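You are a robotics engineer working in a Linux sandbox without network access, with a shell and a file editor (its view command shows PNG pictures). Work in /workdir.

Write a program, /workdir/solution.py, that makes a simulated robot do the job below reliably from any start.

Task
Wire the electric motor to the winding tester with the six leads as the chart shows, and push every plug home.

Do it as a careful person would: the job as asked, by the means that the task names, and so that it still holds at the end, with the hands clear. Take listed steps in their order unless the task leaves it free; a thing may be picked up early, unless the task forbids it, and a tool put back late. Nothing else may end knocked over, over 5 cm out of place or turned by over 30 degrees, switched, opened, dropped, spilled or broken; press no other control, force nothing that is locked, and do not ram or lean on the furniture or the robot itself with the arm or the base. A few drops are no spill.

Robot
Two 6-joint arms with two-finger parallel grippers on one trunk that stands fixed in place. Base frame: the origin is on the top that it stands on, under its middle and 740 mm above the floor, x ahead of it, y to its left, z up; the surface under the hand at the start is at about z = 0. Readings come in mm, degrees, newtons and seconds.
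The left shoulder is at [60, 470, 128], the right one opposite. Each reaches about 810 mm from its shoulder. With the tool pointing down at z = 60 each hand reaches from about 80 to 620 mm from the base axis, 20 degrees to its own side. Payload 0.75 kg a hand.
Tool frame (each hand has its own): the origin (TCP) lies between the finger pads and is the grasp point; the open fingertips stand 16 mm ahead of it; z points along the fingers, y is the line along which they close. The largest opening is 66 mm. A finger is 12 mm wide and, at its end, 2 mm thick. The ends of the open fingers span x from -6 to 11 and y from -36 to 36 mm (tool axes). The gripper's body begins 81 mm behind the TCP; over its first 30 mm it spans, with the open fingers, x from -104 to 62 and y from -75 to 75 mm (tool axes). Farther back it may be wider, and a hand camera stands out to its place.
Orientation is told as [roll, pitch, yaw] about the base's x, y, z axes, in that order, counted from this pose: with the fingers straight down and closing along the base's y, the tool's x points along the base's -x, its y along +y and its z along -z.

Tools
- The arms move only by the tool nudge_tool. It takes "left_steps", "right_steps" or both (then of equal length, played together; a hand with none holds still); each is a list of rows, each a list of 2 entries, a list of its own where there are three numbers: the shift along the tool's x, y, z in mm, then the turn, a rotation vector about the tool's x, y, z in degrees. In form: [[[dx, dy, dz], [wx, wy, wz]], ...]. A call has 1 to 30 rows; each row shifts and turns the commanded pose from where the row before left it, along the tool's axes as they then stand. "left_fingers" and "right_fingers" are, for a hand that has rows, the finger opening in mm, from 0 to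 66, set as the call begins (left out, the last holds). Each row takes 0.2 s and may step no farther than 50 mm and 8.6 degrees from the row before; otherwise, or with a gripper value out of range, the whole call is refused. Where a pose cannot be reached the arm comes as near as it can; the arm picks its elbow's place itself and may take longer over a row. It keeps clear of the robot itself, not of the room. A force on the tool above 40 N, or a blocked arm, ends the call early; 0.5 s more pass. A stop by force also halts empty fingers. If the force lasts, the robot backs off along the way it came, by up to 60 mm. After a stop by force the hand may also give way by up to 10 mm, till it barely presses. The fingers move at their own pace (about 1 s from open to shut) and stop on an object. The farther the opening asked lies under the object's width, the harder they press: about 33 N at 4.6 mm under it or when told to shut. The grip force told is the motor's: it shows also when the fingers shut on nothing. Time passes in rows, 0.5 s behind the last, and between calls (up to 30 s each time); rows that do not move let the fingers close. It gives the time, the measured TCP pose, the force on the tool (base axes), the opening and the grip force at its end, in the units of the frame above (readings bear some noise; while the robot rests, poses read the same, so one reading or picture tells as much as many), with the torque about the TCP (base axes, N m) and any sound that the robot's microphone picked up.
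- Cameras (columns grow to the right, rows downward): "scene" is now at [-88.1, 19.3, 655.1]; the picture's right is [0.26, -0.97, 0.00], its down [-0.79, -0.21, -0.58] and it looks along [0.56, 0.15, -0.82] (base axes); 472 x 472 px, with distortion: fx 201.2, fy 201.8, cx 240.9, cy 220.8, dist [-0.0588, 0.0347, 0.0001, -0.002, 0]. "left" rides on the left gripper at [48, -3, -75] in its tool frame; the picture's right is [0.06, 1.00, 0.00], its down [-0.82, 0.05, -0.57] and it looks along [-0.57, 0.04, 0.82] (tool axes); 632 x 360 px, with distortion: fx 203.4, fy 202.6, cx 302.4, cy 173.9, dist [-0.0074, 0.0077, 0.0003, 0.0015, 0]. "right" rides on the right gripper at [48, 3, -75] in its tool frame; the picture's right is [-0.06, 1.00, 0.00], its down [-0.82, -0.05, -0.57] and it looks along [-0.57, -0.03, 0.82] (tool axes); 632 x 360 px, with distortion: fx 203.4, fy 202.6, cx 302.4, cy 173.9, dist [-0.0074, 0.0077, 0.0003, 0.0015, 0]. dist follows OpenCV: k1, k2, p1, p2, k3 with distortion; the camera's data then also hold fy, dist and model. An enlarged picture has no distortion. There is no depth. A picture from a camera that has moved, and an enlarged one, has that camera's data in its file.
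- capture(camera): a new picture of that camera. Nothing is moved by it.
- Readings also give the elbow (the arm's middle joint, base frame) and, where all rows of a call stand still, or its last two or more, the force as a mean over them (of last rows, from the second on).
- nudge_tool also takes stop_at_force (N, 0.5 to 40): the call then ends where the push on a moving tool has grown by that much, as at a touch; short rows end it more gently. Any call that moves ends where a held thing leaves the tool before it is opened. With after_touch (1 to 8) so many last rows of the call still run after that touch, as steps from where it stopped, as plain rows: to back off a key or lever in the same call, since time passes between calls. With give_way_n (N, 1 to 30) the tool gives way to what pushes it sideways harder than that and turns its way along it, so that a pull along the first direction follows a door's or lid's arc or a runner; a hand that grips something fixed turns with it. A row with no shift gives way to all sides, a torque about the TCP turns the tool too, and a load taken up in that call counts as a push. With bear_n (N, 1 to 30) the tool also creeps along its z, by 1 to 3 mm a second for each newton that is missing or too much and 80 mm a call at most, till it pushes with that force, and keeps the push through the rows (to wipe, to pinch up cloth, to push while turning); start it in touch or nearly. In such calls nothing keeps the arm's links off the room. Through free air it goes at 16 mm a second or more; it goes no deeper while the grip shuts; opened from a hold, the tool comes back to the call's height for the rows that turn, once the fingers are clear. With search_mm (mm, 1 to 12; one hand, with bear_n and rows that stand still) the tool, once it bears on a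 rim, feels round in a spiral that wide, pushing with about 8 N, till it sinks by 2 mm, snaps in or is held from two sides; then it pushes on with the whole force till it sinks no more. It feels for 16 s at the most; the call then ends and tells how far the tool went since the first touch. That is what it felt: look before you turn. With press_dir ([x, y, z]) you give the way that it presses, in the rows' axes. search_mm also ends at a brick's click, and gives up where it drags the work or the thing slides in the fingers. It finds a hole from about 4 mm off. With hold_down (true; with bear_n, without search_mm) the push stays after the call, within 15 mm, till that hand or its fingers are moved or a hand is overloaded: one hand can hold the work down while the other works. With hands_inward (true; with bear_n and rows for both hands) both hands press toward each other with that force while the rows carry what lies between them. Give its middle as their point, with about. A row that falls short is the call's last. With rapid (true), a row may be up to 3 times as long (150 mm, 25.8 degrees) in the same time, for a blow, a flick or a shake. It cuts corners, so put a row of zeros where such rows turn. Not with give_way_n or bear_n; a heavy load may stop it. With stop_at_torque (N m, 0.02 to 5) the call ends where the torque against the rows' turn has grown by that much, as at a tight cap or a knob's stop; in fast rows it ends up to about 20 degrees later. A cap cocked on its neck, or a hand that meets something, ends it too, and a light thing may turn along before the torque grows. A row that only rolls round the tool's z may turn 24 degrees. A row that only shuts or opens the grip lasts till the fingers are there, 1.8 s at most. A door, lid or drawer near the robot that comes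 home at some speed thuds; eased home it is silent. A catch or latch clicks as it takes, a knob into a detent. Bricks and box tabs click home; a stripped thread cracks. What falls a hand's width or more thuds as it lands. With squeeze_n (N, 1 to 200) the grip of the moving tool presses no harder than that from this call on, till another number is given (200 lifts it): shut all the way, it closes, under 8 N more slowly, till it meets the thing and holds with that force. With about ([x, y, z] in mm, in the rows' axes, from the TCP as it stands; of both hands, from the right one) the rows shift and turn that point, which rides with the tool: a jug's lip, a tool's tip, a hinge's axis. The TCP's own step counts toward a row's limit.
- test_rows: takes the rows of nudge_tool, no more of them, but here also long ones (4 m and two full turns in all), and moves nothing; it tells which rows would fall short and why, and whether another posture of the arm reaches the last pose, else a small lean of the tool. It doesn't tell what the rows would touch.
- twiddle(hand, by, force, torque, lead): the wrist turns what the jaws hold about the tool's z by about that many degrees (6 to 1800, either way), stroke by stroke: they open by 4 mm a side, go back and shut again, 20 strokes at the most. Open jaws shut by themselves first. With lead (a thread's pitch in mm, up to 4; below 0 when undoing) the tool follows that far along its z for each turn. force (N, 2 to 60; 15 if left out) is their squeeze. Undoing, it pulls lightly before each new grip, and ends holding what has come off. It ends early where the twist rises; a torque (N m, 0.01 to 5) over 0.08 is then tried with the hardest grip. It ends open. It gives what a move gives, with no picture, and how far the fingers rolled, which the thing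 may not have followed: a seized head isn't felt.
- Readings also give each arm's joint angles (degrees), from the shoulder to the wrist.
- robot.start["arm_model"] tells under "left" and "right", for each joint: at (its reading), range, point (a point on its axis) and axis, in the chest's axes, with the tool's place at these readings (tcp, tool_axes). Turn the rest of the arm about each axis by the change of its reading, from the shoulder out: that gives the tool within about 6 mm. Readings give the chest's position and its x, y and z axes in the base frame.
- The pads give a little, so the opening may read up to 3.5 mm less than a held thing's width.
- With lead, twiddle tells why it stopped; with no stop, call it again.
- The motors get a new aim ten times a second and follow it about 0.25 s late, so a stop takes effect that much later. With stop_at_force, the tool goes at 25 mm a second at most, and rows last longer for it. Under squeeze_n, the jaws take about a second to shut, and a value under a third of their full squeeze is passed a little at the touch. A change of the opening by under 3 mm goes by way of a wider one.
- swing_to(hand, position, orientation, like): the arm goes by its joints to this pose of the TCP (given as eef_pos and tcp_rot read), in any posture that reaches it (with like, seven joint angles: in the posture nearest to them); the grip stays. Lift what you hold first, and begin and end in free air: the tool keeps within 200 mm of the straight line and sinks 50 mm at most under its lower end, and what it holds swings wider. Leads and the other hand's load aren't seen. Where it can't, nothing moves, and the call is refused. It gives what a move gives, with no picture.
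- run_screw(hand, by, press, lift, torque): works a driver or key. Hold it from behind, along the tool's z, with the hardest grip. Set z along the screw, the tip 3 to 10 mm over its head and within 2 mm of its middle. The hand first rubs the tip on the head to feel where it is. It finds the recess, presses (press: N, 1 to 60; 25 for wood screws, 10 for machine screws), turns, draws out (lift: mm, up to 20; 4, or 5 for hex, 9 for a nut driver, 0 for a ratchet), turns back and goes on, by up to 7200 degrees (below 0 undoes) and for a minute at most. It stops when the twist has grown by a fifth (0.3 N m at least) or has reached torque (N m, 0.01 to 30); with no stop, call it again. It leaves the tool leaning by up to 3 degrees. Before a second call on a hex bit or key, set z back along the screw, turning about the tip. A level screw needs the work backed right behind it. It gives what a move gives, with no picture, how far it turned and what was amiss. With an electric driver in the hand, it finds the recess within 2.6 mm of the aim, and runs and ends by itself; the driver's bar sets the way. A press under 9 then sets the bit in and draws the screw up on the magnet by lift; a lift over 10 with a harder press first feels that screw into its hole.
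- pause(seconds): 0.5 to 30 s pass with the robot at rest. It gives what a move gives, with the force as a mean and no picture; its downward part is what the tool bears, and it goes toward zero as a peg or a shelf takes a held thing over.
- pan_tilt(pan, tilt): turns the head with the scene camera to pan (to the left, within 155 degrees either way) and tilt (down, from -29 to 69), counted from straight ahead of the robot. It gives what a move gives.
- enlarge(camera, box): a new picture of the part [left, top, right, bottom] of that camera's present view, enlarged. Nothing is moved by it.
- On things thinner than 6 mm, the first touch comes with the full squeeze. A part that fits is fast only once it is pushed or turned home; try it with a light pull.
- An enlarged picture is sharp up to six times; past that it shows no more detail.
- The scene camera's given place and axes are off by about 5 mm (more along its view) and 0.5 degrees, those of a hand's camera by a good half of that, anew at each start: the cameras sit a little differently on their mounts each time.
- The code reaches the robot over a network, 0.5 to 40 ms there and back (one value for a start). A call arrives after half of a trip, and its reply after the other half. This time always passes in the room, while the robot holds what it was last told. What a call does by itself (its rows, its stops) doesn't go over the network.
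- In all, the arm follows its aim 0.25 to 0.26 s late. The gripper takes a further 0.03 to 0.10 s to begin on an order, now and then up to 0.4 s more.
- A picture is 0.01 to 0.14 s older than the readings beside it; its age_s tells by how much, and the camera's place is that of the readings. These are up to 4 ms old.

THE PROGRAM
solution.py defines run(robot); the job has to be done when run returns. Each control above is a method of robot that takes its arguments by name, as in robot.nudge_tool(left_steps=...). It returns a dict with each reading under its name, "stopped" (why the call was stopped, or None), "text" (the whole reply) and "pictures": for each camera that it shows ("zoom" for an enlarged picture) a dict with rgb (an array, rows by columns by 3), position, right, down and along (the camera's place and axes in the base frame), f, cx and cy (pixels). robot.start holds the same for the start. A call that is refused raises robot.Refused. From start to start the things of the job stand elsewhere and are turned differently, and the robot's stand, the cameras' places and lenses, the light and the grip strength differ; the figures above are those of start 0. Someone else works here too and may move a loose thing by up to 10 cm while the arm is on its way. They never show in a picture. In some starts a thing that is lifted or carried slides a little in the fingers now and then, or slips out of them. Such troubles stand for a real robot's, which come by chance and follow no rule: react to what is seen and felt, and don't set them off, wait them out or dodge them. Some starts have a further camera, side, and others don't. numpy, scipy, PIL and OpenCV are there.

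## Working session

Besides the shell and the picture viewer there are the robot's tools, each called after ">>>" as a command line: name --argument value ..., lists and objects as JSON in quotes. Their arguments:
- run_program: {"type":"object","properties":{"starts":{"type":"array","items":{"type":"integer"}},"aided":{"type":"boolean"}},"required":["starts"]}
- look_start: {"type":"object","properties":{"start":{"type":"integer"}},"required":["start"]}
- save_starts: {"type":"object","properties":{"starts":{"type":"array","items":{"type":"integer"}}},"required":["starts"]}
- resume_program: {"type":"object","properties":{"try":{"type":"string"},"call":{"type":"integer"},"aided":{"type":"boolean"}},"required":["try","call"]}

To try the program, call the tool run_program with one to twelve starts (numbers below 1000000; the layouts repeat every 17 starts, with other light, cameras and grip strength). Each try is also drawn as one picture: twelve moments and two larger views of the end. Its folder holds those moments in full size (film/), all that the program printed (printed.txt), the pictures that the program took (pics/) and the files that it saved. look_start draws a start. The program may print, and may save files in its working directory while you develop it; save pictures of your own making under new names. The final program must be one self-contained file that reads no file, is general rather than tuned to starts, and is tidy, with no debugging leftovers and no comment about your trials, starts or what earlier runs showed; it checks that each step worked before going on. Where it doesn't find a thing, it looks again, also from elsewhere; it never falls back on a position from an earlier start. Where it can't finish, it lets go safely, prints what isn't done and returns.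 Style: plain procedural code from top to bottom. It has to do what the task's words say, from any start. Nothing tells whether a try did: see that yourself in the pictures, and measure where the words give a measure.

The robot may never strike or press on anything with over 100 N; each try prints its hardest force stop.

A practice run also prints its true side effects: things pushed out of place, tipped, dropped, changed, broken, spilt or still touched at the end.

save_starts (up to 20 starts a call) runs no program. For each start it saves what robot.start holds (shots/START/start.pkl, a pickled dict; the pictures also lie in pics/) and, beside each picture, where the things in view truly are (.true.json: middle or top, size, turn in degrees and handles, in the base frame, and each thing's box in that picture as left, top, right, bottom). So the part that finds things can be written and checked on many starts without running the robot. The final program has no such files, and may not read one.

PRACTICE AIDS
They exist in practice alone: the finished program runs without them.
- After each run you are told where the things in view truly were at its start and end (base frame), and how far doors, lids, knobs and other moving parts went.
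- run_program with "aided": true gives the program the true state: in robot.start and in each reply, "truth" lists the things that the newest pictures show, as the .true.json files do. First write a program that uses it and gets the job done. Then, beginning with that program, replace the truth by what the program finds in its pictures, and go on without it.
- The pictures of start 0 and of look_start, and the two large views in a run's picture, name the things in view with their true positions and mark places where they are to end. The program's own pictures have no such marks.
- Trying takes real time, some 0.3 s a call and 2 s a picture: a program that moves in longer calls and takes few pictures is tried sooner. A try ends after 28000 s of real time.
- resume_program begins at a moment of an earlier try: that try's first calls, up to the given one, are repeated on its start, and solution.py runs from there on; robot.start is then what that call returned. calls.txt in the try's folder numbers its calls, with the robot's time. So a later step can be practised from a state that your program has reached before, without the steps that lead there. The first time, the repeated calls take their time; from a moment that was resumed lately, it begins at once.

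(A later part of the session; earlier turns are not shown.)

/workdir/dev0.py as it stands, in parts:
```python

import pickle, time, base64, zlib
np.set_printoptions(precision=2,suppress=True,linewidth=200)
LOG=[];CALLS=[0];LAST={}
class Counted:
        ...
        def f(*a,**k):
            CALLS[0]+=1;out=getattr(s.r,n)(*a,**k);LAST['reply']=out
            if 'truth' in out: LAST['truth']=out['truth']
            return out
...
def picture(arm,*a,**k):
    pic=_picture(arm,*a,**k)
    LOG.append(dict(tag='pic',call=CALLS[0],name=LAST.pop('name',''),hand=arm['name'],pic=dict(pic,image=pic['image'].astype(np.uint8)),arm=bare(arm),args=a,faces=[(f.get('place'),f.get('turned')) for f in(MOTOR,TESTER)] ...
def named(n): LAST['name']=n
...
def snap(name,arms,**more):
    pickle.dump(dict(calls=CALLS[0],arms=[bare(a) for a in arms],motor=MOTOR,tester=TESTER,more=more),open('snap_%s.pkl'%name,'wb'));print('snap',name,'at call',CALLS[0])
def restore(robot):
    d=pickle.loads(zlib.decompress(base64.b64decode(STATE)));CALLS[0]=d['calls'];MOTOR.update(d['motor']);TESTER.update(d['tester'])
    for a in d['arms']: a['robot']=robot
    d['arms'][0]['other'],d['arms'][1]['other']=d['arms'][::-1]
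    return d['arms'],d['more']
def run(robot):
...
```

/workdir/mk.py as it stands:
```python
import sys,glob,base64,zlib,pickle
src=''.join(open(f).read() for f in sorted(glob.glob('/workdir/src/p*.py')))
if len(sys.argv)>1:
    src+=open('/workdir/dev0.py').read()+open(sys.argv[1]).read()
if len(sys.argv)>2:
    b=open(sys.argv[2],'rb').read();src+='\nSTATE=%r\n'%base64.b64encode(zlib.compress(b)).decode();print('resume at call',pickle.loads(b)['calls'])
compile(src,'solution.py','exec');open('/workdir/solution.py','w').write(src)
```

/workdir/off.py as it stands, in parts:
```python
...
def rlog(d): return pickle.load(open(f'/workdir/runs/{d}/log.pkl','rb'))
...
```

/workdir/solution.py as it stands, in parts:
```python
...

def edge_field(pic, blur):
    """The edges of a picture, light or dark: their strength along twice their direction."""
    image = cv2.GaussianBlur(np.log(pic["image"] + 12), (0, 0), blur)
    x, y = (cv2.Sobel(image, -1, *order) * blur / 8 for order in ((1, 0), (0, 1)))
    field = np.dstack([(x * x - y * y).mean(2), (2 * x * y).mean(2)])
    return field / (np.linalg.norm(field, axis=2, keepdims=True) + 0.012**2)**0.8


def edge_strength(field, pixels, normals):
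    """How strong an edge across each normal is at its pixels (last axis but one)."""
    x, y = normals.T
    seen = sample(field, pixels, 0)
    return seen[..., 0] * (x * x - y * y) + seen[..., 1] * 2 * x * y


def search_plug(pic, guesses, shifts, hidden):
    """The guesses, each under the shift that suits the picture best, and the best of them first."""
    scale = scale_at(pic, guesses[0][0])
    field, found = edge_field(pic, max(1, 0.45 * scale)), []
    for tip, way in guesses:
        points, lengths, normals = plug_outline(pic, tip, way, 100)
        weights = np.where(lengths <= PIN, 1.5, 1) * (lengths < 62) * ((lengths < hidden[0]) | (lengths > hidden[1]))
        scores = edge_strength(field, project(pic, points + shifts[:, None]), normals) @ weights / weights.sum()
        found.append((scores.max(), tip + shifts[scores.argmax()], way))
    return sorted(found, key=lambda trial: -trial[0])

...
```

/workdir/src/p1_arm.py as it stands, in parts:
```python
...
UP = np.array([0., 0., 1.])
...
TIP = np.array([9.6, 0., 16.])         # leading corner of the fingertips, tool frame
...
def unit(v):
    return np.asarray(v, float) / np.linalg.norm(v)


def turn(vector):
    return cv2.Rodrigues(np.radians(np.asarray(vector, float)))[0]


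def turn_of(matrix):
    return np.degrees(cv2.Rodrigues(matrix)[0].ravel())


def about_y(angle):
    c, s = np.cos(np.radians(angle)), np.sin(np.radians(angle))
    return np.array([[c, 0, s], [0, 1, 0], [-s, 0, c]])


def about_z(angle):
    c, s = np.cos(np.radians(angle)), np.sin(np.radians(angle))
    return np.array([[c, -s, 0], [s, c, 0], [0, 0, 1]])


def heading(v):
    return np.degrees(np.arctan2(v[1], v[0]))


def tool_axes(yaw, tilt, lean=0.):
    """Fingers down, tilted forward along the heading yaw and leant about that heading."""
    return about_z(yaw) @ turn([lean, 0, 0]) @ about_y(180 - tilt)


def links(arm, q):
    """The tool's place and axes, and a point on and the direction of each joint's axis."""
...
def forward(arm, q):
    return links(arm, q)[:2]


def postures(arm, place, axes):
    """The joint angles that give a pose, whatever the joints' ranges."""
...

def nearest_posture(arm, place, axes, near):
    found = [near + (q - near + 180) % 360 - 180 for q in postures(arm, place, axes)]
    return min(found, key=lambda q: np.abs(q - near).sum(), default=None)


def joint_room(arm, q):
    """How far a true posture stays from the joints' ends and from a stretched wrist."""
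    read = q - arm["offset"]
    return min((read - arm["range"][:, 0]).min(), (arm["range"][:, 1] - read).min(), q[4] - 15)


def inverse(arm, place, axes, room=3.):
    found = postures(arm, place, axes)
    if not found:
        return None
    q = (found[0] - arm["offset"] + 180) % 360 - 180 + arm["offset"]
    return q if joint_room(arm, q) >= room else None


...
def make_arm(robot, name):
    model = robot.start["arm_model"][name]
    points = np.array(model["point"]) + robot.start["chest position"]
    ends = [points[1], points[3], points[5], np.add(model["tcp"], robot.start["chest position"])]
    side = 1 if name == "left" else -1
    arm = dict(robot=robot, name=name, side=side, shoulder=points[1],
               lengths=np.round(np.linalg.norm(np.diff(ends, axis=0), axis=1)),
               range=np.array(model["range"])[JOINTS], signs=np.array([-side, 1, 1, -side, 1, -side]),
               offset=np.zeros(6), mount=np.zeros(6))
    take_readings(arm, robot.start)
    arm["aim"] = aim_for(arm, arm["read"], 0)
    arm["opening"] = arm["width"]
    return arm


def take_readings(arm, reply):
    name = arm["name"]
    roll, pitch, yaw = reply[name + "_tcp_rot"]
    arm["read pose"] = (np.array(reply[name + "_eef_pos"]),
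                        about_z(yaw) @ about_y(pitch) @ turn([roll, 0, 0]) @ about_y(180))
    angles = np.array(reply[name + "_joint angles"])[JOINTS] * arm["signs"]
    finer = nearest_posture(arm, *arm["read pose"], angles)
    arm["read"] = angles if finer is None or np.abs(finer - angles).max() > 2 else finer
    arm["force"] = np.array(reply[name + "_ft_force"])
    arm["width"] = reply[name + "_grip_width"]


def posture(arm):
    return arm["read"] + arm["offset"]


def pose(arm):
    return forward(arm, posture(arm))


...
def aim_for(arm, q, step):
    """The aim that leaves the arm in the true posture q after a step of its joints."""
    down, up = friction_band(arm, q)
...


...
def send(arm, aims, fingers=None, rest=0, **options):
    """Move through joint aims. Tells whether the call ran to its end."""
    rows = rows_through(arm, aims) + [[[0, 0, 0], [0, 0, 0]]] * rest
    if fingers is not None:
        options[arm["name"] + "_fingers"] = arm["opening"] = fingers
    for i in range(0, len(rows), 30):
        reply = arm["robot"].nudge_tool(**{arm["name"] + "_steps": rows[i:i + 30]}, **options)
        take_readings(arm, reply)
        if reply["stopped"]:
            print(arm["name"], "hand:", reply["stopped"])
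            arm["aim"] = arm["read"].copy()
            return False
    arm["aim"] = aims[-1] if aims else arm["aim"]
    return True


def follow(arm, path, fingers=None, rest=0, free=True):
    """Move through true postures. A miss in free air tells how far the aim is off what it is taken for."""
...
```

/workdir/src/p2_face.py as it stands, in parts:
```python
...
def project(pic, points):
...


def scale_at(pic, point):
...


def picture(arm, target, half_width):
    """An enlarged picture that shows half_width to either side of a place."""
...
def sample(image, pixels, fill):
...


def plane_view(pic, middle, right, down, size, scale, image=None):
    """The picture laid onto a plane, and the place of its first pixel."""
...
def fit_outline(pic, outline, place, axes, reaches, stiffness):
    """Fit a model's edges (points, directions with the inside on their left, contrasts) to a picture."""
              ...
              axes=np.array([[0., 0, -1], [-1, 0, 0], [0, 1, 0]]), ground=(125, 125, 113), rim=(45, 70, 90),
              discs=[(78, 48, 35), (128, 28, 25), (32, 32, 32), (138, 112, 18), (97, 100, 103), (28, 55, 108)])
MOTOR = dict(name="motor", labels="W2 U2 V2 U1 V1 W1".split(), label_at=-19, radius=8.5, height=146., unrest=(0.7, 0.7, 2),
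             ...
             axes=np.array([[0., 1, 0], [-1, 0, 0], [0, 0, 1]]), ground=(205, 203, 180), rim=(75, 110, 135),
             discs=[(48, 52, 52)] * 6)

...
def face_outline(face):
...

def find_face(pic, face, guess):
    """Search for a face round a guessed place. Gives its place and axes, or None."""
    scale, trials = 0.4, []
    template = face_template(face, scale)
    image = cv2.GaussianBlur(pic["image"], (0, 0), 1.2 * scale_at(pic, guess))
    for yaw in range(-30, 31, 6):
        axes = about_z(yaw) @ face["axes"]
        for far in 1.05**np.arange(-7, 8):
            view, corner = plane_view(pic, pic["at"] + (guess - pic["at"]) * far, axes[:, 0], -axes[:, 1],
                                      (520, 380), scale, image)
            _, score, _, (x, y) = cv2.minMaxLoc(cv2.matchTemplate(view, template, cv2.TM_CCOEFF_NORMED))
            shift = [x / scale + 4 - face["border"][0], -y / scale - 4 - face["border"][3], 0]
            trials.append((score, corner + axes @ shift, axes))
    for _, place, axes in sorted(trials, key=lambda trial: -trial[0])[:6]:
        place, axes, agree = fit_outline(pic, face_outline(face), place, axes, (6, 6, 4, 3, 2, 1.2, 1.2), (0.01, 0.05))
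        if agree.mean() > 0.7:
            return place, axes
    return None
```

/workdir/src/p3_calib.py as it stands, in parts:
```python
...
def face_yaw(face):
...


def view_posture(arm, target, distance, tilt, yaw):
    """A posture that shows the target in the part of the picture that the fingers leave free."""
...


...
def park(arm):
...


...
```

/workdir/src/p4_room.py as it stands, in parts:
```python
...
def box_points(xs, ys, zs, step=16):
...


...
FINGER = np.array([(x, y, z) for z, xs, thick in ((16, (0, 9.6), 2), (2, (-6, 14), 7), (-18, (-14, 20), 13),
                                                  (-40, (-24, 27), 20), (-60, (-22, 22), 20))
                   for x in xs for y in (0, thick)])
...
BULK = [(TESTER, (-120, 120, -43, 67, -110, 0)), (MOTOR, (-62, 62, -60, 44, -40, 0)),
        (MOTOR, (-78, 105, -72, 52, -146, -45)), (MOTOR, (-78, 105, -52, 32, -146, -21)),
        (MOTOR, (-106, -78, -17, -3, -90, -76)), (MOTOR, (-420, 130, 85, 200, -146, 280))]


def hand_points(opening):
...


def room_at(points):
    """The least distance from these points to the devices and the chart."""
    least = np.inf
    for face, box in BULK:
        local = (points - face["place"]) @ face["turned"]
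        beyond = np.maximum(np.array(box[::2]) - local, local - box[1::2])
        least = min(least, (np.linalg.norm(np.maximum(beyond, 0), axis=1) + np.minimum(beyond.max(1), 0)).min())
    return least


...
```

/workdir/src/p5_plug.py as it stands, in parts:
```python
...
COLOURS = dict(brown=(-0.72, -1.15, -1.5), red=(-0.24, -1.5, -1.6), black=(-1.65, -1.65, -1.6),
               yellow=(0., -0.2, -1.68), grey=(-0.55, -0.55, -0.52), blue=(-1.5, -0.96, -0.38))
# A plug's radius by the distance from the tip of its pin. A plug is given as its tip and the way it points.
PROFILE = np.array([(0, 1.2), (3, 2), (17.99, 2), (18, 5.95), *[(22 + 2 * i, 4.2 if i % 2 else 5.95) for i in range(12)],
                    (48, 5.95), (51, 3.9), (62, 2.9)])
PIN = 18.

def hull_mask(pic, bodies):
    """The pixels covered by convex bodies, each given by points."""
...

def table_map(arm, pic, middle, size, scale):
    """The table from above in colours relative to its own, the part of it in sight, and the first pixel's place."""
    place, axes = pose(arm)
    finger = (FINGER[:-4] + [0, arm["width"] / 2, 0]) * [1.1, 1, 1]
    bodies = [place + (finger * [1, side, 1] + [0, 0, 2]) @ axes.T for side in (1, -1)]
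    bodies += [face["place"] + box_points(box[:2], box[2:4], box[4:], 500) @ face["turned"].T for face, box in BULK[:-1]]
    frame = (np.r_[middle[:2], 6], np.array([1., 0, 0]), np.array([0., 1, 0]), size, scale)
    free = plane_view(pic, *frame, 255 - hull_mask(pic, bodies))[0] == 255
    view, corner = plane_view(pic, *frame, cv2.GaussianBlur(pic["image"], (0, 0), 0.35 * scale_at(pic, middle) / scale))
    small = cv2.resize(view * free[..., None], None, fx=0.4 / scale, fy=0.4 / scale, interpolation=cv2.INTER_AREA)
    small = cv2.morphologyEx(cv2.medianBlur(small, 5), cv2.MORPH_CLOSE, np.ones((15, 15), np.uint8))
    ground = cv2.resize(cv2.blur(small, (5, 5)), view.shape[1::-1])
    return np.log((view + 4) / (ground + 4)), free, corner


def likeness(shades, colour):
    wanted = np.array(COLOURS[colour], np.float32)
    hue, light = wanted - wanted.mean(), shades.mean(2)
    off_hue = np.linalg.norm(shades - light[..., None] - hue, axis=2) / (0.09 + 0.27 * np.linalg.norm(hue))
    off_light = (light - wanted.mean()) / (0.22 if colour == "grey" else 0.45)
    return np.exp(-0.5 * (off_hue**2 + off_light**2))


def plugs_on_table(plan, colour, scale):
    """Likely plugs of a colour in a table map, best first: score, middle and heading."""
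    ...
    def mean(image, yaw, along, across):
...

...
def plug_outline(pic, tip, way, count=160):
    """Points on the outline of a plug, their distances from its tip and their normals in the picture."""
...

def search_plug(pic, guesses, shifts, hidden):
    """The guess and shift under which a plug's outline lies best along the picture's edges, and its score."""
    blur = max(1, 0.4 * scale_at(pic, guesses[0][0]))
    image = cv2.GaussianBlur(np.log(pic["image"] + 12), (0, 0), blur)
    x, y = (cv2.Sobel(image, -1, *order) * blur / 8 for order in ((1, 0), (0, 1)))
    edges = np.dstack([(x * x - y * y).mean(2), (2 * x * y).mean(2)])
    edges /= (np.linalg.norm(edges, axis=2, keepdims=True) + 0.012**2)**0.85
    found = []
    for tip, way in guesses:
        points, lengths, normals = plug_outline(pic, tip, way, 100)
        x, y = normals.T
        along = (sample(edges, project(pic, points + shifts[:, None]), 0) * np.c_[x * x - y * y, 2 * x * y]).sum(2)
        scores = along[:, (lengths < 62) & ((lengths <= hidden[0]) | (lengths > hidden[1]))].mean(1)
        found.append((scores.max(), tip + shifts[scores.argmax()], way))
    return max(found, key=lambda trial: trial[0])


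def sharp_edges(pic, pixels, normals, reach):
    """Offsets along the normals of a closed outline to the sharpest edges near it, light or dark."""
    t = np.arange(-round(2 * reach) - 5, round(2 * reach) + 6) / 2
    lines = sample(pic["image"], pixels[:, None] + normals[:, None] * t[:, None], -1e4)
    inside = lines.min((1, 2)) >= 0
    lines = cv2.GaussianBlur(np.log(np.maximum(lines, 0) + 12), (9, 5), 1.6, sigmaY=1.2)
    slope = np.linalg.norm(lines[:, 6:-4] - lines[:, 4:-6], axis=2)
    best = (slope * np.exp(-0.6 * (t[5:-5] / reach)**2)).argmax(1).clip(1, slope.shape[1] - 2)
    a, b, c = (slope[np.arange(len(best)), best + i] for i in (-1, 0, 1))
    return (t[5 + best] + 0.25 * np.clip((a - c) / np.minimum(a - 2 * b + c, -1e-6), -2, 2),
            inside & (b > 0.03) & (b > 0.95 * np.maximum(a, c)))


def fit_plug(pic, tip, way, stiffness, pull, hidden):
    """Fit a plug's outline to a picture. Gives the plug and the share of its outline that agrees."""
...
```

```bash
cd /workdir
python - <<'E'
import re
s=open('src/p5_plug.py').read()
a=s.index('PROFILE = ');b=s.index('PIN = 18.')
s=s[:a]+'''PROFILE = np.array([(0, 1.1), (3, 2), (17.99, 2), (18, 4.9), (19, 6), *[(22 + 2 * i, 4 if i % 2 else 6) for i in range(12)],
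                    (48, 6), (51, 4), (62, 3)])
'''+s[b:]
a=s.index('def table_map');b=s.index('def likeness')
s=s[:a]+'''def hidden_by(arm, pic, bulk):
    """The pixels that the fingers, what they hold and these boxes cover."""
    place, axes = pose(arm)
    finger = (FINGER[:-4] + [0, arm["width"] / 2, 0]) * [1.1, 1, 1] + [0, 0, 2]
    bodies = [finger, finger * [1, -1, 1]]
    if "plug" in arm:
        tip, way = arm["plug"]
        bodies.append(np.vstack([tip - length * way + [0, y, 0] for length in (0, 80) for y in (-7, 7)]))
    return hull_mask(pic, [place + body @ axes.T for body in bodies]
                     + [face["place"] + box_points(box[:2], box[2:4], box[4:], 500) @ face["turned"].T for face, box in bulk])


def table_map(arm, pic, middle, size, scale):
    """The table from above in colours relative to its own, the part of it in sight, and the first pixel's place."""
    frame = (np.r_[middle[:2], 6], np.array([1., 0, 0]), np.array([0., 1, 0]), size, scale)
    free = plane_view(pic, *frame, 255 - hidden_by(arm, pic, BULK + plugged_bulk(44)))[0] == 255
    view, corner = plane_view(pic, *frame, cv2.GaussianBlur(pic["image"], (0, 0), 0.35 * scale_at(pic, middle) / scale))
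    small = cv2.resize(view * free[..., None], None, fx=0.4 / scale, fy=0.4 / scale, interpolation=cv2.INTER_AREA)
    small = cv2.morphologyEx(cv2.medianBlur(small, 5), cv2.MORPH_CLOSE, np.ones((15, 15), np.uint8))
    ground = cv2.resize(cv2.blur(small, (5, 5)), view.shape[1::-1])
    return np.log((view + 4) / (ground + 4)), free, corner


'''+s[b:]
open('src/p5_plug.py','w').write(s)

s=open('src/p1_arm.py').read()
s=s.replace('''offset=np.zeros(6), mount=np.zeros(6))''','''offset=np.zeros(6), mount=np.zeros(6), heard="")''')
s=s.replace('''    arm["width"] = reply[name + "_grip_width"]
''','''    arm["width"] = reply[name + "_grip_width"]
    arm["heard"] += str(reply.get("heard", ""))
''')
s=s.replace('''    arm["opening"] = arm["width"]\n''','').replace('''= arm["opening"] = fingers''','= fingers')
s=s.replace('''def tool_axes(''','''def turn_onto(a, b):
    """The least turn that brings one direction onto another."""
    axis = np.cross(a, b)
    return turn(axis * np.degrees(np.arctan2(np.linalg.norm(axis), a @ b)) / (np.linalg.norm(axis) + 1e-12))


def tool_axes(''')
s=s.replace('''def nearest_posture(arm, place, axes, near):''','''def nearest_posture(arm, place, axes, near):''')
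open('src/p1_arm.py','w').write(s)

s=open('src/p2_face.py').read()
s=s.replace('''discs=[(78, 48''','''plugged={}, discs=[(78, 48''').replace('''discs=[(48, 52, 52)] * 6)''','''plugged={}, discs=[(48, 52, 52)] * 6)''')
open('src/p2_face.py','w').write(s)

s=open('src/p4_room.py').read()
s=s.replace('''        (MOTOR, (-106, -78, -17, -3, -90, -76)), (MOTOR, (-420, 130, 85, 200, -146, 280))]
''','''        (MOTOR, (-106, -78, -17, -3, -90, -76))]
CHART_BULK = [(MOTOR, (-420, 130, 85, 200, -146, 280))]
LEAD = 470.                            # how far apart a lead's plugs may be taken
''')
a=s.index('def room_at')
s=s[:a]+'''def plugged_bulk(length):
    return [(face, (u - 7, u + 7, v - 7, v + 7, 0, length))
            for face in (TESTER, MOTOR) for u, v, _ in face["sockets"][list(face["plugged"])]]


def room_at(points, bulk):
    """The least distance from these points to the boxes."""
    least = np.inf
    for face, box in bulk:
        local = (points - face["place"]) @ face["turned"]
        beyond = np.maximum(np.array(box[::2]) - local, local - box[1::2])
        least = min(least, (np.linalg.norm(np.maximum(beyond, 0), axis=1) + np.minimum(beyond.max(1), 0)).min())
    return least


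def hand_room(place, axes, opening):
    """How far the hand stays from the devices, the plugs in them and the chart."""
    return room_at(place + hand_points(opening) @ axes.T, BULK + CHART_BULK + plugged_bulk(50))


def room(arm, q, opening):
    """The least room that the hand and a plug in it have, to the table too, and the slack of a fixed lead."""
    place, axes = forward(arm, q)
    points, slack = hand_points(opening), np.inf
    if "plug" in arm:
        tip, way = arm["plug"]
        points = np.vstack([points, tip, tip - 62 * way])
        if arm["anchor"] is not None:
            slack = LEAD - np.linalg.norm(place + axes @ points[-1] - arm["anchor"])
    points = place + points @ axes.T
    return np.array([min(room_at(points, BULK + CHART_BULK + plugged_bulk(50)), points[:, 2].min()), slack + 25])


def shifted(arm, q, shift):
    place, axes = forward(arm, q)
    return nearest_posture(arm, place + shift, axes, q)


def straight(arm, start, goal, step=25):
    """Postures along the straight line between two postures."""
    (a, a_axes), (b, b_axes) = forward(arm, start), forward(arm, goal)
    whole = turn_of(b_axes @ a_axes.T)
    count, path = int(max(np.linalg.norm(b - a) / step, np.linalg.norm(whole) / 8)) + 1, [start]
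    for part in np.arange(1, count + 1) / count:
        path.append(nearest_posture(arm, a + part * (b - a), turn(part * whole) @ a_axes, path[-1]))
    return path[1:]


def route(arm, goal, opening):
    """The lowest way up, across and down that keeps clear of everything and doesn't stretch a lead."""
    start = posture(arm)
    needed = np.minimum(25, np.minimum(room(arm, start, opening), room(arm, goal, opening)) - 2)
    inward = [0 * UP]
    if "plug" in arm and arm["anchor"] is not None:
        inward += [far * unit((arm["anchor"] - pose(arm)[0]) * [0, 1, 0]) for far in (60, 130)]
    for up, down in sorted(product((0, 40, 90, 160, 240), repeat=2), key=sum):
        for aside in inward:
            corners = [start, shifted(arm, start, up * UP + aside), shifted(arm, goal, down * UP), goal]
            if any(q is None or joint_room(arm, q) < min(0, joint_room(arm, start)) for q in corners):
                continue
            if all((room(arm, q, opening) >= needed).all() for a, b in zip(corners, corners[1:])
                   for q in np.linspace(a, b, int(np.abs(b - a).max() / 3) + 2)):
                return (straight(arm, start, corners[1], 35) if up else []) + [corners[1], corners[2]][bool(up):] \\
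                    + (straight(arm, corners[2], goal, 35) if down else [])
    return None


def travel(arm, goal, fingers=None):
    path = None if goal is None else route(arm, goal, max(arm["width"], fingers or 0))
    return path is not None and follow(arm, path, fingers, rest=1)


def slide(arm, place, axes, step=20, **options):
    """Move the tool along a straight line."""
    goal = nearest_posture(arm, place, axes, posture(arm))
    return goal is not None and follow(arm, straight(arm, posture(arm), goal, step), **options)


def settle(arm, place, axes, point, way, tolerance):
    """Slide to a pose until a point of the tool is on its line along way, correcting what friction leaves."""
    for _ in range(4):
        if not slide(arm, place, axes):
            return False
        now, now_axes = pose(arm)
        if np.linalg.norm(np.cross(now + now_axes @ point - place - axes @ point, way)) < tolerance:
            break
    return True
'''
open('src/p4_room.py','w').write(s)
E
cat > src/p6_pick.py <<'E'


# ---------------------------------------------------------------- finding and picking up plugs

SEARCH = dict(left=[(290, 290), (290, 430), (270, 130), (430, 400), (140, 270), (430, 540), (270, -30)],
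              right=[(260, -170), (260, -310), (270, -10), (420, -330), (120, -180), (270, 130)])
ON_TABLE = np.diag([0.01, 0.01, 3, 0.3, 0.3, 0.01])
GRIP = 31.                             # where along a plug it is held


def plug_colour(plan, plug, scale):
    shades, _, corner = plan
    points = plug[0] - corner - box_points((20, 48), (-3, 3), (0, 0), 1.5) @ about_z(heading(plug[1])).T
    body = np.median(sample(shades, points[None, :, :2] * scale, 0), axis=1, keepdims=True)
    return max(COLOURS, key=lambda colour: likeness(body, colour)[0, 0])


def plug_on_table(pic, middle, yaws, along, across):
    """Search round a place on the table for a plug, and fit it."""
    ways = [about_z(yaw)[:, 0] for yaw in yaws]
    shifts = box_points((-along, along), (-across, across), (0, 0), 1) @ about_z(yaws[0]).T
    score, tip, way = search_plug(pic, [(middle + 31 * way, way) for way in ways], shifts, (0, 0))
    plug, share = fit_plug(pic, tip, way, ON_TABLE, np.zeros(6), (0, 0))
    print("   on table %.2f %.2f" % (score, share), plug[0] - 31 * plug[1], heading(plug[1]))
    return plug if score > 0.2 and share > 0.5 else None


def overlook(arm, x, y):
    """Go to where the hand's camera has a good view of a part of the table, and map it."""
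    target = np.array([x, y, 6.])
    for distance, yaw in product((440, 380, 320), arm["side"] * np.array([80, 50, 0, -80])):
        if travel(arm, view_posture(arm, target, distance, -8, yaw), 66):
            return table_map(arm, picture(arm, target, 270), target, (640, 480), 1.)
    return None


def confirm_plug(arm, colour, middle, yaw):
    pic = picture(arm, middle, 90)
    plug = plug_on_table(pic, middle, yaw + np.add.outer([0, 180], [0, -10, -5, 5, 10]).ravel(), 24, 5)
    if plug is not None and plug_colour(table_map(arm, pic, middle, (160, 160), 2.), plug, 2.) == colour:
        return plug
    return None


def find_plug(arm, colour):
    """Look over the table for a loose plug of a colour, on the arm's own side first."""
    for x, y in SEARCH[arm["name"]]:
        plan = overlook(arm, x, y)
        for _, middle, yaw in plugs_on_table(plan, colour, 1.)[:3] if plan else []:
            plug = confirm_plug(arm, colour, middle, yaw)
            if plug is not None:
                return plug
    return None


def grasp_pose(plug, tilt, lean, twist, floor):
    """The pose that has the plug between the fingers and their lowest corner at floor, and the way in."""
    axes = tool_axes(heading(plug[1]) + twist, tilt, lean)
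    spot, inward = plug[0] - GRIP * plug[1], axes @ about_y(tilt)[:, 2]
    lowest = min((axes @ (TIP + [0, y, 0]))[2] for y in (-7.5, 7.5))
    return spot - inward * (6 + lowest - floor) / inward[2], axes, inward


def plan_grasp(arm, plug):
    """The most upright grasp that the arm can reach and the hand has room for: tilt, lean and twist."""
    grasps = product((24, 18, 32, 8, -8), (0, *np.outer((10, 17, 24, 31, 38, 45), (1, -1)).ravel()), (0, -12, 12, -24, 24))
    for grasp in sorted(grasps, key=lambda g: 1.5 * abs(g[0] - 24) + 25 * (g[0] < 18) + abs(g[1]) + 1.3 * abs(g[2])):
        place, axes, inward = grasp_pose(plug, *grasp, 0)
        if all(inverse(arm, place - back * inward, axes) is not None and hand_room(place - back * inward, axes, 18) > 6
               for back in (0, 45)):
            return grasp
    return None


def see_held(arm):
    """Measure how the plug lies in the fingers. Gives the picture, or None if the plug isn't seen there."""
    place, axes = pose(arm)
    tip, way = place + axes @ arm["plug"][0], axes @ arm["plug"][1]
    pic = picture(arm, tip - 24 * way, 48)
    frame = np.c_[way, axes[:, 1], np.cross(way, axes[:, 1])]
    stiffness = np.kron(np.eye(2), frame) @ np.diag([1, 0.3, 3, 1, 0.5, 0.5]) @ np.kron(np.eye(2), frame).T
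    plug, share = fit_plug(pic, tip, way, stiffness, np.zeros(6), (19, 44))
    print("   held %.2f" % share, axes.T @ (plug[0] - place), axes.T @ plug[1] * 57.3, arm["plug"][0])
    if share < 0.7:
        ways = [turn(pitch * axes[:, 1]) @ way for pitch in range(-24, 25, 4)]
        _, *guess = search_plug(pic, [(tip + GRIP * (other - way), other) for other in ways],
                                box_points((-12, 12), (-2, 2), (-3, 3), 1) @ frame.T, (19, 44))
        plug, share = max((plug, share), fit_plug(pic, *guess, stiffness, np.zeros(6), (19, 44)), key=lambda fit: fit[1])
        print("   held again %.2f" % share, axes.T @ (plug[0] - place), axes.T @ plug[1] * 57.3)
    if share < 0.45:
        return None
    arm["plug"] = axes.T @ (plug[0] - place), axes.T @ plug[1]
    return pic


def holds(arm):
    return 9 < arm["width"] < 12.5


def let_go(arm):
    """Open the fingers and draw them off the plug."""
    way = arm.pop("plug")[1]
    send(arm, [], 20, rest=3)
    place, axes = pose(arm)
    return slide(arm, place + 45 * axes @ np.cross(way, [0, 1, 0]), axes)


def pick_up(arm, plug, anchor, opening=18, floor=-1.5):
    """Grasp a plug that lies on the table and lift it. Its lead may be fixed at anchor."""
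    grasp = plan_grasp(arm, plug)
    print("   grasp", grasp)
    if grasp is None:
        return False
    place, axes, inward = grasp_pose(plug, *grasp, floor)
    if not travel(arm, inverse(arm, place - 45 * inward, axes), opening):
        return False
    middle = plug[0] - 31 * plug[1]
    plug = plug_on_table(picture(arm, middle, 55), middle, heading(plug[1]) + np.array([0, -4, 4]), 8, 8)
    if plug is None:
        return False
    place, axes, inward = grasp_pose(plug, *grasp, floor)
    if not (settle(arm, place - 14 * inward, axes, TIP, inward, 0.8) and slide(arm, place, axes, 5, free=False)):
        return False
    send(arm, [], 0, rest=4)
    now, now_axes = pose(arm)
    way = about_y(grasp[0]) @ [-1, 0, 0]
    arm["plug"], arm["anchor"] = (now_axes.T @ (plug[0] - GRIP * plug[1] - now) * [1, 0, 1] + GRIP * way, way), anchor
    print("   closed", arm["width"], now - place, arm["force"])
    if holds(arm) and slide(arm, place - 45 * inward, axes, 15, rest=1) and holds(arm) and see_held(arm):
        return True
    put_down(arm, *plug)
    return False


def put_down(arm, tip, way):
    """Lay the held plug on the table and let go of it."""
    held_tip, held_way = arm["plug"]
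    if arm["width"] > 3:
        tilt = np.degrees(np.arctan2(held_way[2], -held_way[0]))
        for lean, twist in product((0, 15, -15, 30, -30, 45, -45), (0, -25, 25)):
            axes = tool_axes(heading(way) + twist, tilt, lean)
            place = tip - 31 * way - axes @ (held_tip - 31 * held_way)
            place[2] = max(6.5 - (axes @ held_tip)[2], -(hand_points(12) @ axes.T)[:, 2].min())
            if hand_room(place, axes, 20) > 4 and inverse(arm, place, axes) is not None:
                if np.linalg.norm(place - pose(arm)[0]) < 25 or travel(arm, inverse(arm, place + 25 * UP, axes)):
                    slide(arm, place, axes, 8, free=False)
                break
    return let_go(arm)
E
git init -q . 2>/dev/null; printf 'runs\nshots\nv\npics\n*.pkl\nstart0\n__pycache__\n' > .gitignore; git mv -k src/p6_insert.py src/p7_insert.py 2>/dev/null || true; [ -f src/p6_insert.py ] && mv src/p6_insert.py src/p7_insert.py; ls src
python - <<'E'
from off import *
L=rlog('016_start1')
for e in L:
    if e['tag']=='send' and e['reply'].get('heard'): print(repr(e['reply']['heard']));print(e['reply'].keys());print(e['reply']['text'])
E
```

```text
p1_arm.py
p2_face.py
p3_calib.py
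p4_room.py
p5_plug.py
p6_pick.py
p7_insert.py
'snap'
dict_keys(['stopped', 'text', 'time', 'left_eef_pos', 'left_tcp_rot', 'left_ft_force', 'left_ft_torque', 'left_grip_width', 'left_gripper_force', 'left_joint angles', 'left_elbow', 'right_eef_pos', 'right_tcp_rot', 'right_ft_force', 'right_ft_torque', 'right_grip_width', 'right_gripper_force', 'right_joint angles', 'right_elbow', "right joints allow a turn about the tool's z of", 'chest position', 'chest axes', 'head pan, tilt', 'heard'])
time: 79.5
left_eef_pos: [374.6, 121.3, 217.2]
left_tcp_rot: [-4.4, -40.9, -49.9]
left_ft_force: [2.2, -1.7, -0.1]
left_ft_torque: [0.0, -0.03, -0.01]
left_grip_width: 66.0
left_gripper_force: 0.0
left_joint angles: [44.6, -2.4, 0.0, 104.4, 12.8, 38.2, -14.3]
left_elbow: [93.9, 437.0, 429.9]
right_eef_pos: [449.4, -13.7, 54.4]
right_tcp_rot: [22.7, -16.7, -19.5]
right_ft_force: [-13.8, -3.8, -1.7]
right_ft_torque: [0.16, 0.02, 0.11]
right_grip_width: 10.7
right_gripper_force: 33.4
right_joint angles: [52.0, 36.8, 0.0, 73.0, -10.7, 43.7, 74.0]
right_elbow: [200.1, -291.1, 333.1]
right joints allow a turn about the tool's z of: [100.0, -250.0]
chest position: [-0.0, -0.1, 128.0]
chest axes: [[1.0, 0.0, 0.0], [0.0, 1.0, 0.0], [0.0, 0.0, 1.0]]
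head pan, tilt: [-3.3, 57.8]
heard: snap
'pop'
dict_keys(['stopped', 'text', 'time', 'left_eef_pos', 'left_tcp_rot', 'left_ft_force', 'left_ft_torque', 'left_grip_width', 'left_gripper_force', 'left_joint angles', 'left_elbow', 'right_eef_pos', 'right_tcp_rot', 'right_ft_force', 'right_ft_torque', 'right_grip_width', 'right_gripper_force', 'right_joint angles', 'right_elbow', "right joints allow a turn about the tool's z of", 'chest position', 'chest axes', 'head pan, tilt', 'heard'])
time: 92.0
left_eef_pos: [374.7, 121.5, 219.0]
left_tcp_rot: [-4.4, -41.1, -49.9]
left_ft_force: [1.9, -1.1, 0.2]
left_ft_torque: [0.0, -0.01, -0.01]
left_grip_width: 66.0
left_gripper_force: 0.1
left_joint angles: [44.5, -2.6, 0.0, 104.4, 12.8, 38.3, -14.3]
left_elbow: [92.9, 438.0, 430.0]
right_eef_pos: [440.4, -12.4, 55.2]
right_tcp_rot: [22.8, -16.9, -19.1]
right_ft_force: [5.3, 7.3, 0.2]
right_ft_torque: [-0.07, 0.04, 0.03]
right_grip_width: 10.7
right_gripper_force: 32.5
right_joint angles: [52.8, 35.7, 0.0, 74.9, -11.3, 42.9, 75.0]
right_elbow: [194.9, -292.1, 337.0]
right joints allow a turn about the tool's z of: [100.0, -250.0]
chest position: [-0.0, -0.1, 128.0]
chest axes: [[1.0, 0.0, 0.0], [0.0, 1.0, 0.0], [0.0, 0.0, 1.0]]
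head pan, tilt: [-3.3, 57.8]
heard: pop
```

```bash
cd /workdir && cat > src/p7_insert.py <<'E'


# ---------------------------------------------------------------- plugging in

STIFFNESS = np.array([2.5, 4., 5., 1.8, 3.5, 0.25])     # of the joints, N m per degree


def socket_of(face, index):
    """A socket's mouth and the way into it."""
    return face["place"] + face["turned"] @ face["sockets"][index], -face["turned"][:, 2]


def track_face(arm, face, pic):
    """Follow a face that may have been shifted on the table. Gives its pose in this picture, or None."""
    outline = face_outline(face)
    hidden = hidden_by(arm, pic, plugged_bulk(50))
    for searched in (False, True):
        guess = find_face(pic, face, face["place"], 0.5) if searched else (face["place"], face["turned"])
        if guess is None:
            break
        place, axes, agree = fit_outline(pic, outline, *guess, (5, 4, 3, 2, 1.2, 1.2), (0.05, 0.5))
        shown = sample(hidden, project(pic, place + outline[0] @ axes.T)[None], 255)[0] == 0
        print("   face %.2f of %.2f" % (agree[shown].mean(), shown.mean()), place - face["place"], turn_of(axes @ face["turned"].T))
        if shown.mean() > 0.25 and agree[shown].mean() > 0.55:
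            face["place"] = np.r_[place[:2], face["place"][2]]
            face["turned"] = about_z(heading(axes[:, 0]) - heading(face["turned"][:, 0])) @ face["turned"]
            return place, axes
    return None


def look_at_face(arm, face):
    """Look at a face with the empty hand. Gives the picture and the face's pose in it, or None."""
    for distance, tilt, yaw in face["views"]:
        if travel(arm, view_posture(arm, face["place"], distance, tilt, face_yaw(face) + yaw), 66):
            pic = picture(arm, face["place"], face["border"][1] + 50)
            seen = track_face(arm, face, pic)
            if seen is not None:
                return pic, *seen
    return None


def plug_gap(face, index, pic, place, axes):
    """How far the plug in a socket stands out from home, or None if none is seen there."""
    home, out = place + axes @ (face["sockets"][index] - PIN * UP), axes[:, 2]
    score, tip, _ = search_plug(pic, [(home, -out)], box_points((-1, 1), (-1, 1), (-2, 18), 0.5) @ axes.T, (-1, PIN - 1))
    print("   gap %.2f" % score, (tip - home) @ axes)
    return (tip - home) @ out if score > 0.15 else None


def find_socket(pic, face, index):
    """A socket's mouth as a close picture shows it, or None."""
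    mouth, _ = socket_of(face, index)
    axes, scale = face["turned"], scale_at(pic, mouth)
    a = np.arange(60) * np.pi / 30
    ring = np.c_[np.cos(a), np.sin(a), 0 * a] @ axes.T
    points = np.vstack([mouth + radius * ring for radius in (face["radius"], 3.3, 2.6)])
    along = project(pic, points + 0.1 * np.cross(np.tile(ring, (3, 1)), axes[:, 2])) - project(pic, points)
    normals = np.c_[-along[:, 1], along[:, 0]] / np.linalg.norm(along, axis=1)[:, None]
    shifts = box_points((-5, 5), (-5, 5), (0, 0), 0.2) @ axes.T
    scores = edge_strength(edge_field(pic, max(1, 0.2 * scale)), project(pic, points + shifts[:, None]), normals).mean(1)
    print("   socket %.2f" % scores.max(), shifts[scores.argmax()] @ axes)
    return mouth + shifts[scores.argmax()] if scores.max() > 0.12 else None


def plan_push(arm, face, index):
    """The tool's axes in which the held plug can be pushed into a socket."""
    (tip, way), (mouth, into) = arm["plug"], socket_of(face, index)
    inward = unit(np.cross([0, 1, 0], way))
    for roll in face["rolls"]:
        across = face["turned"] @ about_z(roll) @ [0, -1, 0]
        axes = np.c_[into, across, np.cross(into, across)] @ np.array([way, inward, np.cross(way, inward)])
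        places = [mouth + depth * into - axes @ tip for depth in (-15, PIN)]
        if all(inverse(arm, place, axes, 4) is not None and hand_room(place, axes, 20) > 2.5 for place in places):
            print("   roll", roll)
            return axes
    return None


def strain(arm, q, point, force):
    """The lead of the joints' aims that makes a point of the tool push with a force."""
    place, axes, points, directions = links(arm, q)
    return np.cross(directions, place + axes @ point - points) @ force / 1000 / STIFFNESS


def stroke(arm, mouth, way, axes, goal, most, step=2.):
    """Drive the held plug's tip along a line through mouth, holding it on the line as the force grows.
    Ends at a snap, at the depth goal or where the force most(depth) brings it no farther; gives the depth."""
    tip, aside, force, stalled = arm["plug"][0], np.zeros(3), 0., 0
    arm["heard"] = ""
    place, now_axes = pose(arm)
    depth = (place + now_axes @ tip - mouth) @ way
    for _ in range(40):
        if depth >= goal or stalled == 2 or "snap" in arm["heard"] or not holds(arm):
            break
        target = mouth + (depth + step) * way - axes @ tip
        q, led = (nearest_posture(arm, target + shift, axes, posture(arm)) for shift in (0, aside))
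        if not send(arm, [aim_for(arm, led, q - posture(arm)) + strain(arm, q, tip, force * way)]):
            break
        place, now_axes = pose(arm)
        off = place + now_axes @ tip - mouth
        gain, depth = off @ way - depth, off @ way
        aside = np.clip(aside - 0.5 * (off - depth * way), -5, 5)
        stalled = stalled + 1 if force >= most(depth) and gain < 0.3 else 0
        print("   push %.1f" % force, off @ np.c_[axes[:, 1], np.cross(way, axes[:, 1]), way], aside, arm["force"] @ way, arm["heard"])
        force = np.clip(force + 1.5 * (step - gain), 0, most(depth))
    return depth


def align(arm, face, index):
    """Bring the held plug's tip just before a socket. Gives the mouth and the tool's axes, or None."""
    mouth, into = socket_of(face, index)
    axes = plan_push(arm, face, index)
    for _ in range(3):
        if axes is None or not settle(arm, mouth - 9 * into - axes @ arm["plug"][0], axes, arm["plug"][0], into, 1.2):
            return None
        before = arm["plug"][0]
        pic = see_held(arm) if holds(arm) else None
        mouth = None if pic is None else find_socket(pic, face, index)
        if mouth is None:
            return None
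        axes = turn_onto(axes @ arm["plug"][1], into) @ axes
        if np.linalg.norm(arm["plug"][0] - before) < 2:
            break
    tip = arm["plug"][0]
    return (mouth, axes) if settle(arm, mouth - 4 * into - axes @ tip, axes, tip, into, 0.6) else None


def carry_to(arm, face, index):
    """Carry the held plug to a socket, looking on the way whether the tester still stands where it stood."""
    for back, up in ((70, 85), (22, 0)) if face is TESTER else ((22, 0),):
        axes, (mouth, into) = plan_push(arm, face, index), socket_of(face, index)
        if axes is None or not travel(arm, inverse(arm, mouth - back * into + up * UP - axes @ arm["plug"][0], axes)):
            return False
        if not holds(arm) or up and track_face(arm, face, picture(arm, face["place"], 190)) is None:
            return False
    return True


def plug_in(arm, face, index):
    """Push the held plug into a socket. Tells whether it went in; if not, it is still held, clear of the socket."""
    into = -face["turned"][:, 2]
    for _ in range(3):
        aligned = align(arm, face, index)
        if aligned is None:
            return False
        mouth, axes = aligned
        depth = stroke(arm, mouth, into, axes, PIN + 4, lambda depth: 7 if depth < 4 else 16)
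        if "snap" in arm["heard"] or depth > PIN - 2:
            send(arm, [aim_for(arm, posture(arm), 0)])
            return True
        stroke(arm, mouth, -into, axes, 6, lambda depth: 14, 3.)
    return False
E
cat > src/p8_job.py <<'E'


# ---------------------------------------------------------------- the job

# Each lead's sockets on the motor and on the tester, as the chart shows them.
CHART = dict(brown=("U1", "1"), red=("U2", "2"), black=("V1", "3"), yellow=("V2", "4"), grey=("W1", "5"), blue=("W2", "6"))


def socket_index(face, colour):
    return face["labels"].index(CHART[colour][face is TESTER])


def anchor_of(colour):
    """Where a lead leaves its plug in the tester, if it is plugged in there."""
    if colour not in TESTER["plugged"].values():
        return None
    mouth, into = socket_of(TESTER, socket_index(TESTER, colour))
    return mouth - 44 * into


def wire_end(arm, face, colour):
    """Put a loose plug of a lead into its socket on a face."""
    index = socket_index(face, colour)
    for attempt in range(4):
        print(face["name"], colour, attempt)
        plug = find_plug(arm, colour)
        if plug is None or not pick_up(arm, plug, anchor_of(colour)):
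            continue
        if carry_to(arm, face, index) and plug_in(arm, face, index):
            let_go(arm)
            face["plugged"][index] = colour
            seen = look_at_face(arm, face)
            if seen:
                plug_gap(face, index, *seen)
            return True
        put_down(arm, *plug)
        look_at_face(arm, face)
    return False
E
python - <<'E'
s=open('/workdir/src/p5_plug.py').read()
a=s.index('def search_plug');b=s.index('def sharp_edges')
s=s[:a]+'''def edge_field(pic, blur):
    """The edges of a picture, light or dark, as their strength along twice their direction."""
    image = cv2.GaussianBlur(np.log(pic["image"] + 12), (0, 0), blur)
    x, y = (cv2.Sobel(image, -1, *order) * blur / 8 for order in ((1, 0), (0, 1)))
    field = np.dstack([(x * x - y * y).mean(2), (2 * x * y).mean(2)])
    return field / (np.linalg.norm(field, axis=2, keepdims=True) + 0.012**2)**0.85


def edge_strength(field, pixels, normals):
    x, y = normals.T
    return (sample(field, pixels, 0) * np.c_[x * x - y * y, 2 * x * y]).sum(2)


def search_plug(pic, guesses, shifts, hidden):
    """The guess and shift under which a plug's outline lies best along the picture's edges, and its score."""
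    field, found = edge_field(pic, max(1, 0.4 * scale_at(pic, guesses[0][0]))), []
    for tip, way in guesses:
        points, lengths, normals = plug_outline(pic, tip, way, 100)
        shown = (lengths < 62) & ((lengths <= hidden[0]) | (lengths > hidden[1]))
        scores = edge_strength(field, project(pic, points[shown] + shifts[:, None]), normals[shown]).mean(1)
        found.append((scores.max(), tip + shifts[scores.argmax()], way))
    return max(found, key=lambda trial: trial[0])


'''+s[b:]
open('/workdir/src/p5_plug.py','w').write(s)
s=open('/workdir/src/p2_face.py').read()
s=s.replace('def find_face(pic, face, guess):','def find_face(pic, face, guess, needed=0.7):').replace('agree.mean() > 0.7','agree.mean() > needed')
s=s.replace('''(28, 55, 108)])''','''(28, 55, 108)],
              views=[(270, 38, 15), (300, 45, -15), (330, 30, 40)], rolls=(-15, -22, -8, -30, 0, -38, 10, -45))''')
s=s.replace('''[(48, 52, 52)] * 6)''','''[(48, 52, 52)] * 6,
             views=[(220, 25, -60), (230, 30, -10), (260, 10, -85)], rolls=(110, 120, 100, 130, 90, 140))''')
open('/workdir/src/p2_face.py','w').write(s)
s=open('/workdir/dev0.py').read()
s=s.replace("MOTOR.update(d['motor']);TESTER.update(d['tester'])","[f.update({k:v for k,v in d[n].items() if k in('place','turned','plugged')}) for f,n in((MOTOR,'motor'),(TESTER,'tester'))]")
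s=s.replace("for a in d['arms']: a['robot']=robot","for a in d['arms']: a['robot']=robot;a.setdefault('heard','')")
s=s.replace("name=LAST.pop('name','')","name=LAST.pop('name',sys._getframe(1).f_code.co_name),plugged=[dict(f['plugged']) for f in(MOTOR,TESTER)]").replace('import pickle, time','import sys, pickle, time')
s=s.replace("    d['arms'][0]['other'],d['arms'][1]['other']=d['arms'][::-1]\n","")
s=s.replace("faces=[(f.get('place'),f.get('turned')) for f in(MOTOR,TESTER)]));return pic","faces=[(f.get('place'),f.get('turned')) for f in(MOTOR,TESTER)]));print('      [pic %d call %d]'%(sum(e['tag']=='pic' for e in LOG)-1,CALLS[0]));return pic")
s+='''
import builtins
OUT=open('out.txt','w')
def print(*a,**k):
    builtins.print(*a,**k,file=OUT);OUT.flush()
    if not(a and str(a[0]).startswith('  ')): builtins.print(*a,**k)
'''
open('/workdir/dev0.py','w').write(s)
E
cat > e13.py <<'E'
def experiment(robot):
    (L,R),_=restore(robot)
    for c in ('black','yellow','blue','brown','red','grey'):
        print(wire_end(R,TESTER,c));snap('t_'+c,(L,R))
    print([k for k in robot.enlarge(camera='left',box=[0,0,100,60])])
    park(R)
    look_at_face(L,MOTOR)
    for c in ('yellow','grey','red','black','blue','brown'):
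        print(wire_end(L,MOTOR,c));snap('m_'+c,(L,R))
    park(L)
E
python mk.py e13.py runs/011_start1/snap_survey.pkl
```

```text
resume at call 23
```

>>> resume_program --try "011_start1" --call 23

```text
start 1: the program ran to its end; ended at 915 s after 789 calls; force stops 0; side effects: none; picture: runs/018_start1/film.png
truly, at the start (base frame, mm): grey lead middle [163.0, -51.0, 2.0]; grey plug middle [202.0, 228.0, 6.0], turned 171.0 degrees; grey plug middle [123.0, -329.0, 6.0], turned 171.0 degrees; red lead middle [217.0, 44.0, 2.0]; red plug middle [250.0, 323.0, 6.0], turned 172.0 degrees; red plug middle [185.0, -235.0, 6.0], turned 172.0 degrees; brown lead middle [270.0, 28.0, 2.0]; brown plug middle [282.0, 308.0, 6.0], turned 177.0 degrees; brown plug middle [261.0, -253.0, 6.0], turned 177.0 degrees; blue lead middle [315.0, -16.0, 2.0]; blue plug middle [319.0, 265.0, 6.0], turned 178.0 degrees; blue plug middle [316.0, -298.0, 6.0], turned 179.0 degrees; black lead middle [401.0, -29.0, 2.0]; black plug middle [402.0, 252.0, 6.0], turned 179.0 degrees; black plug middle [400.0, -310.0, 6.0], turned 179.0 degrees; yellow lead middle [337.0, 61.0, 2.0]
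truly, at the end (base frame, mm): grey lead middle [402.0, -18.0, 95.0]; grey plug middle [486.0, 127.0, 159.0], turned -26.0 degrees; grey plug middle [187.0, -139.0, 6.0], turned 113.0 degrees; red lead middle [425.0, 5.0, 115.0]; red plug middle [532.0, 165.0, 159.0], turned -70.0 degrees; red plug middle [229.0, -137.0, 6.0], turned 123.0 degrees; brown lead middle [373.0, 83.0, 129.0]; brown plug middle [487.0, 203.0, 159.0], turned -25.0 degrees; brown plug middle [444.0, 3.0, 45.0], turned -95.0 degrees; blue lead middle [421.0, 29.0, 102.0]; blue plug middle [532.0, 203.0, 159.0], turned -71.0 degrees; blue plug middle [426.0, -181.0, 45.0], turned -97.0 degrees; black lead middle [414.0, 95.0, 53.0]; black plug middle [433.0, 320.0, 6.0], turned -132.0 degrees; black plug middle [436.0, -70.0, 45.0], turned -96.0 degrees; yellow lead middle [325.0, 101.0, 11.0]
tester black 0
True
snap t_black at call 62
tester yellow 0
True
snap t_yellow at call 103
tester blue 0
True
snap t_blue at call 139
tester brown 0
tester brown 1
True
snap t_brown at call 196
tester red 0
tester red 1
tester red 2
tester red 3
False
snap t_red at call 271
tester grey 0
tester grey 1
tester grey 2
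tester grey 3
False
snap t_grey at call 368
['stopped', 'text', '5.80 times; it has an f, cx and cy of its own', 'pictures']
motor yellow 0
motor yellow 1
motor yellow 2
motor yellow 3
False
snap m_yellow at call 415
motor grey 0
motor grey 1
motor grey 2
motor grey 3
True
snap m_grey at call 557
motor red 0
True
snap m_red at call 601
motor black 0
motor black 1
motor black 2
motor black 3
False
snap m_black at call 682
motor blue 0
True
snap m_blue at call 760
motor brown 0
True
snap m_brown at call 811
```

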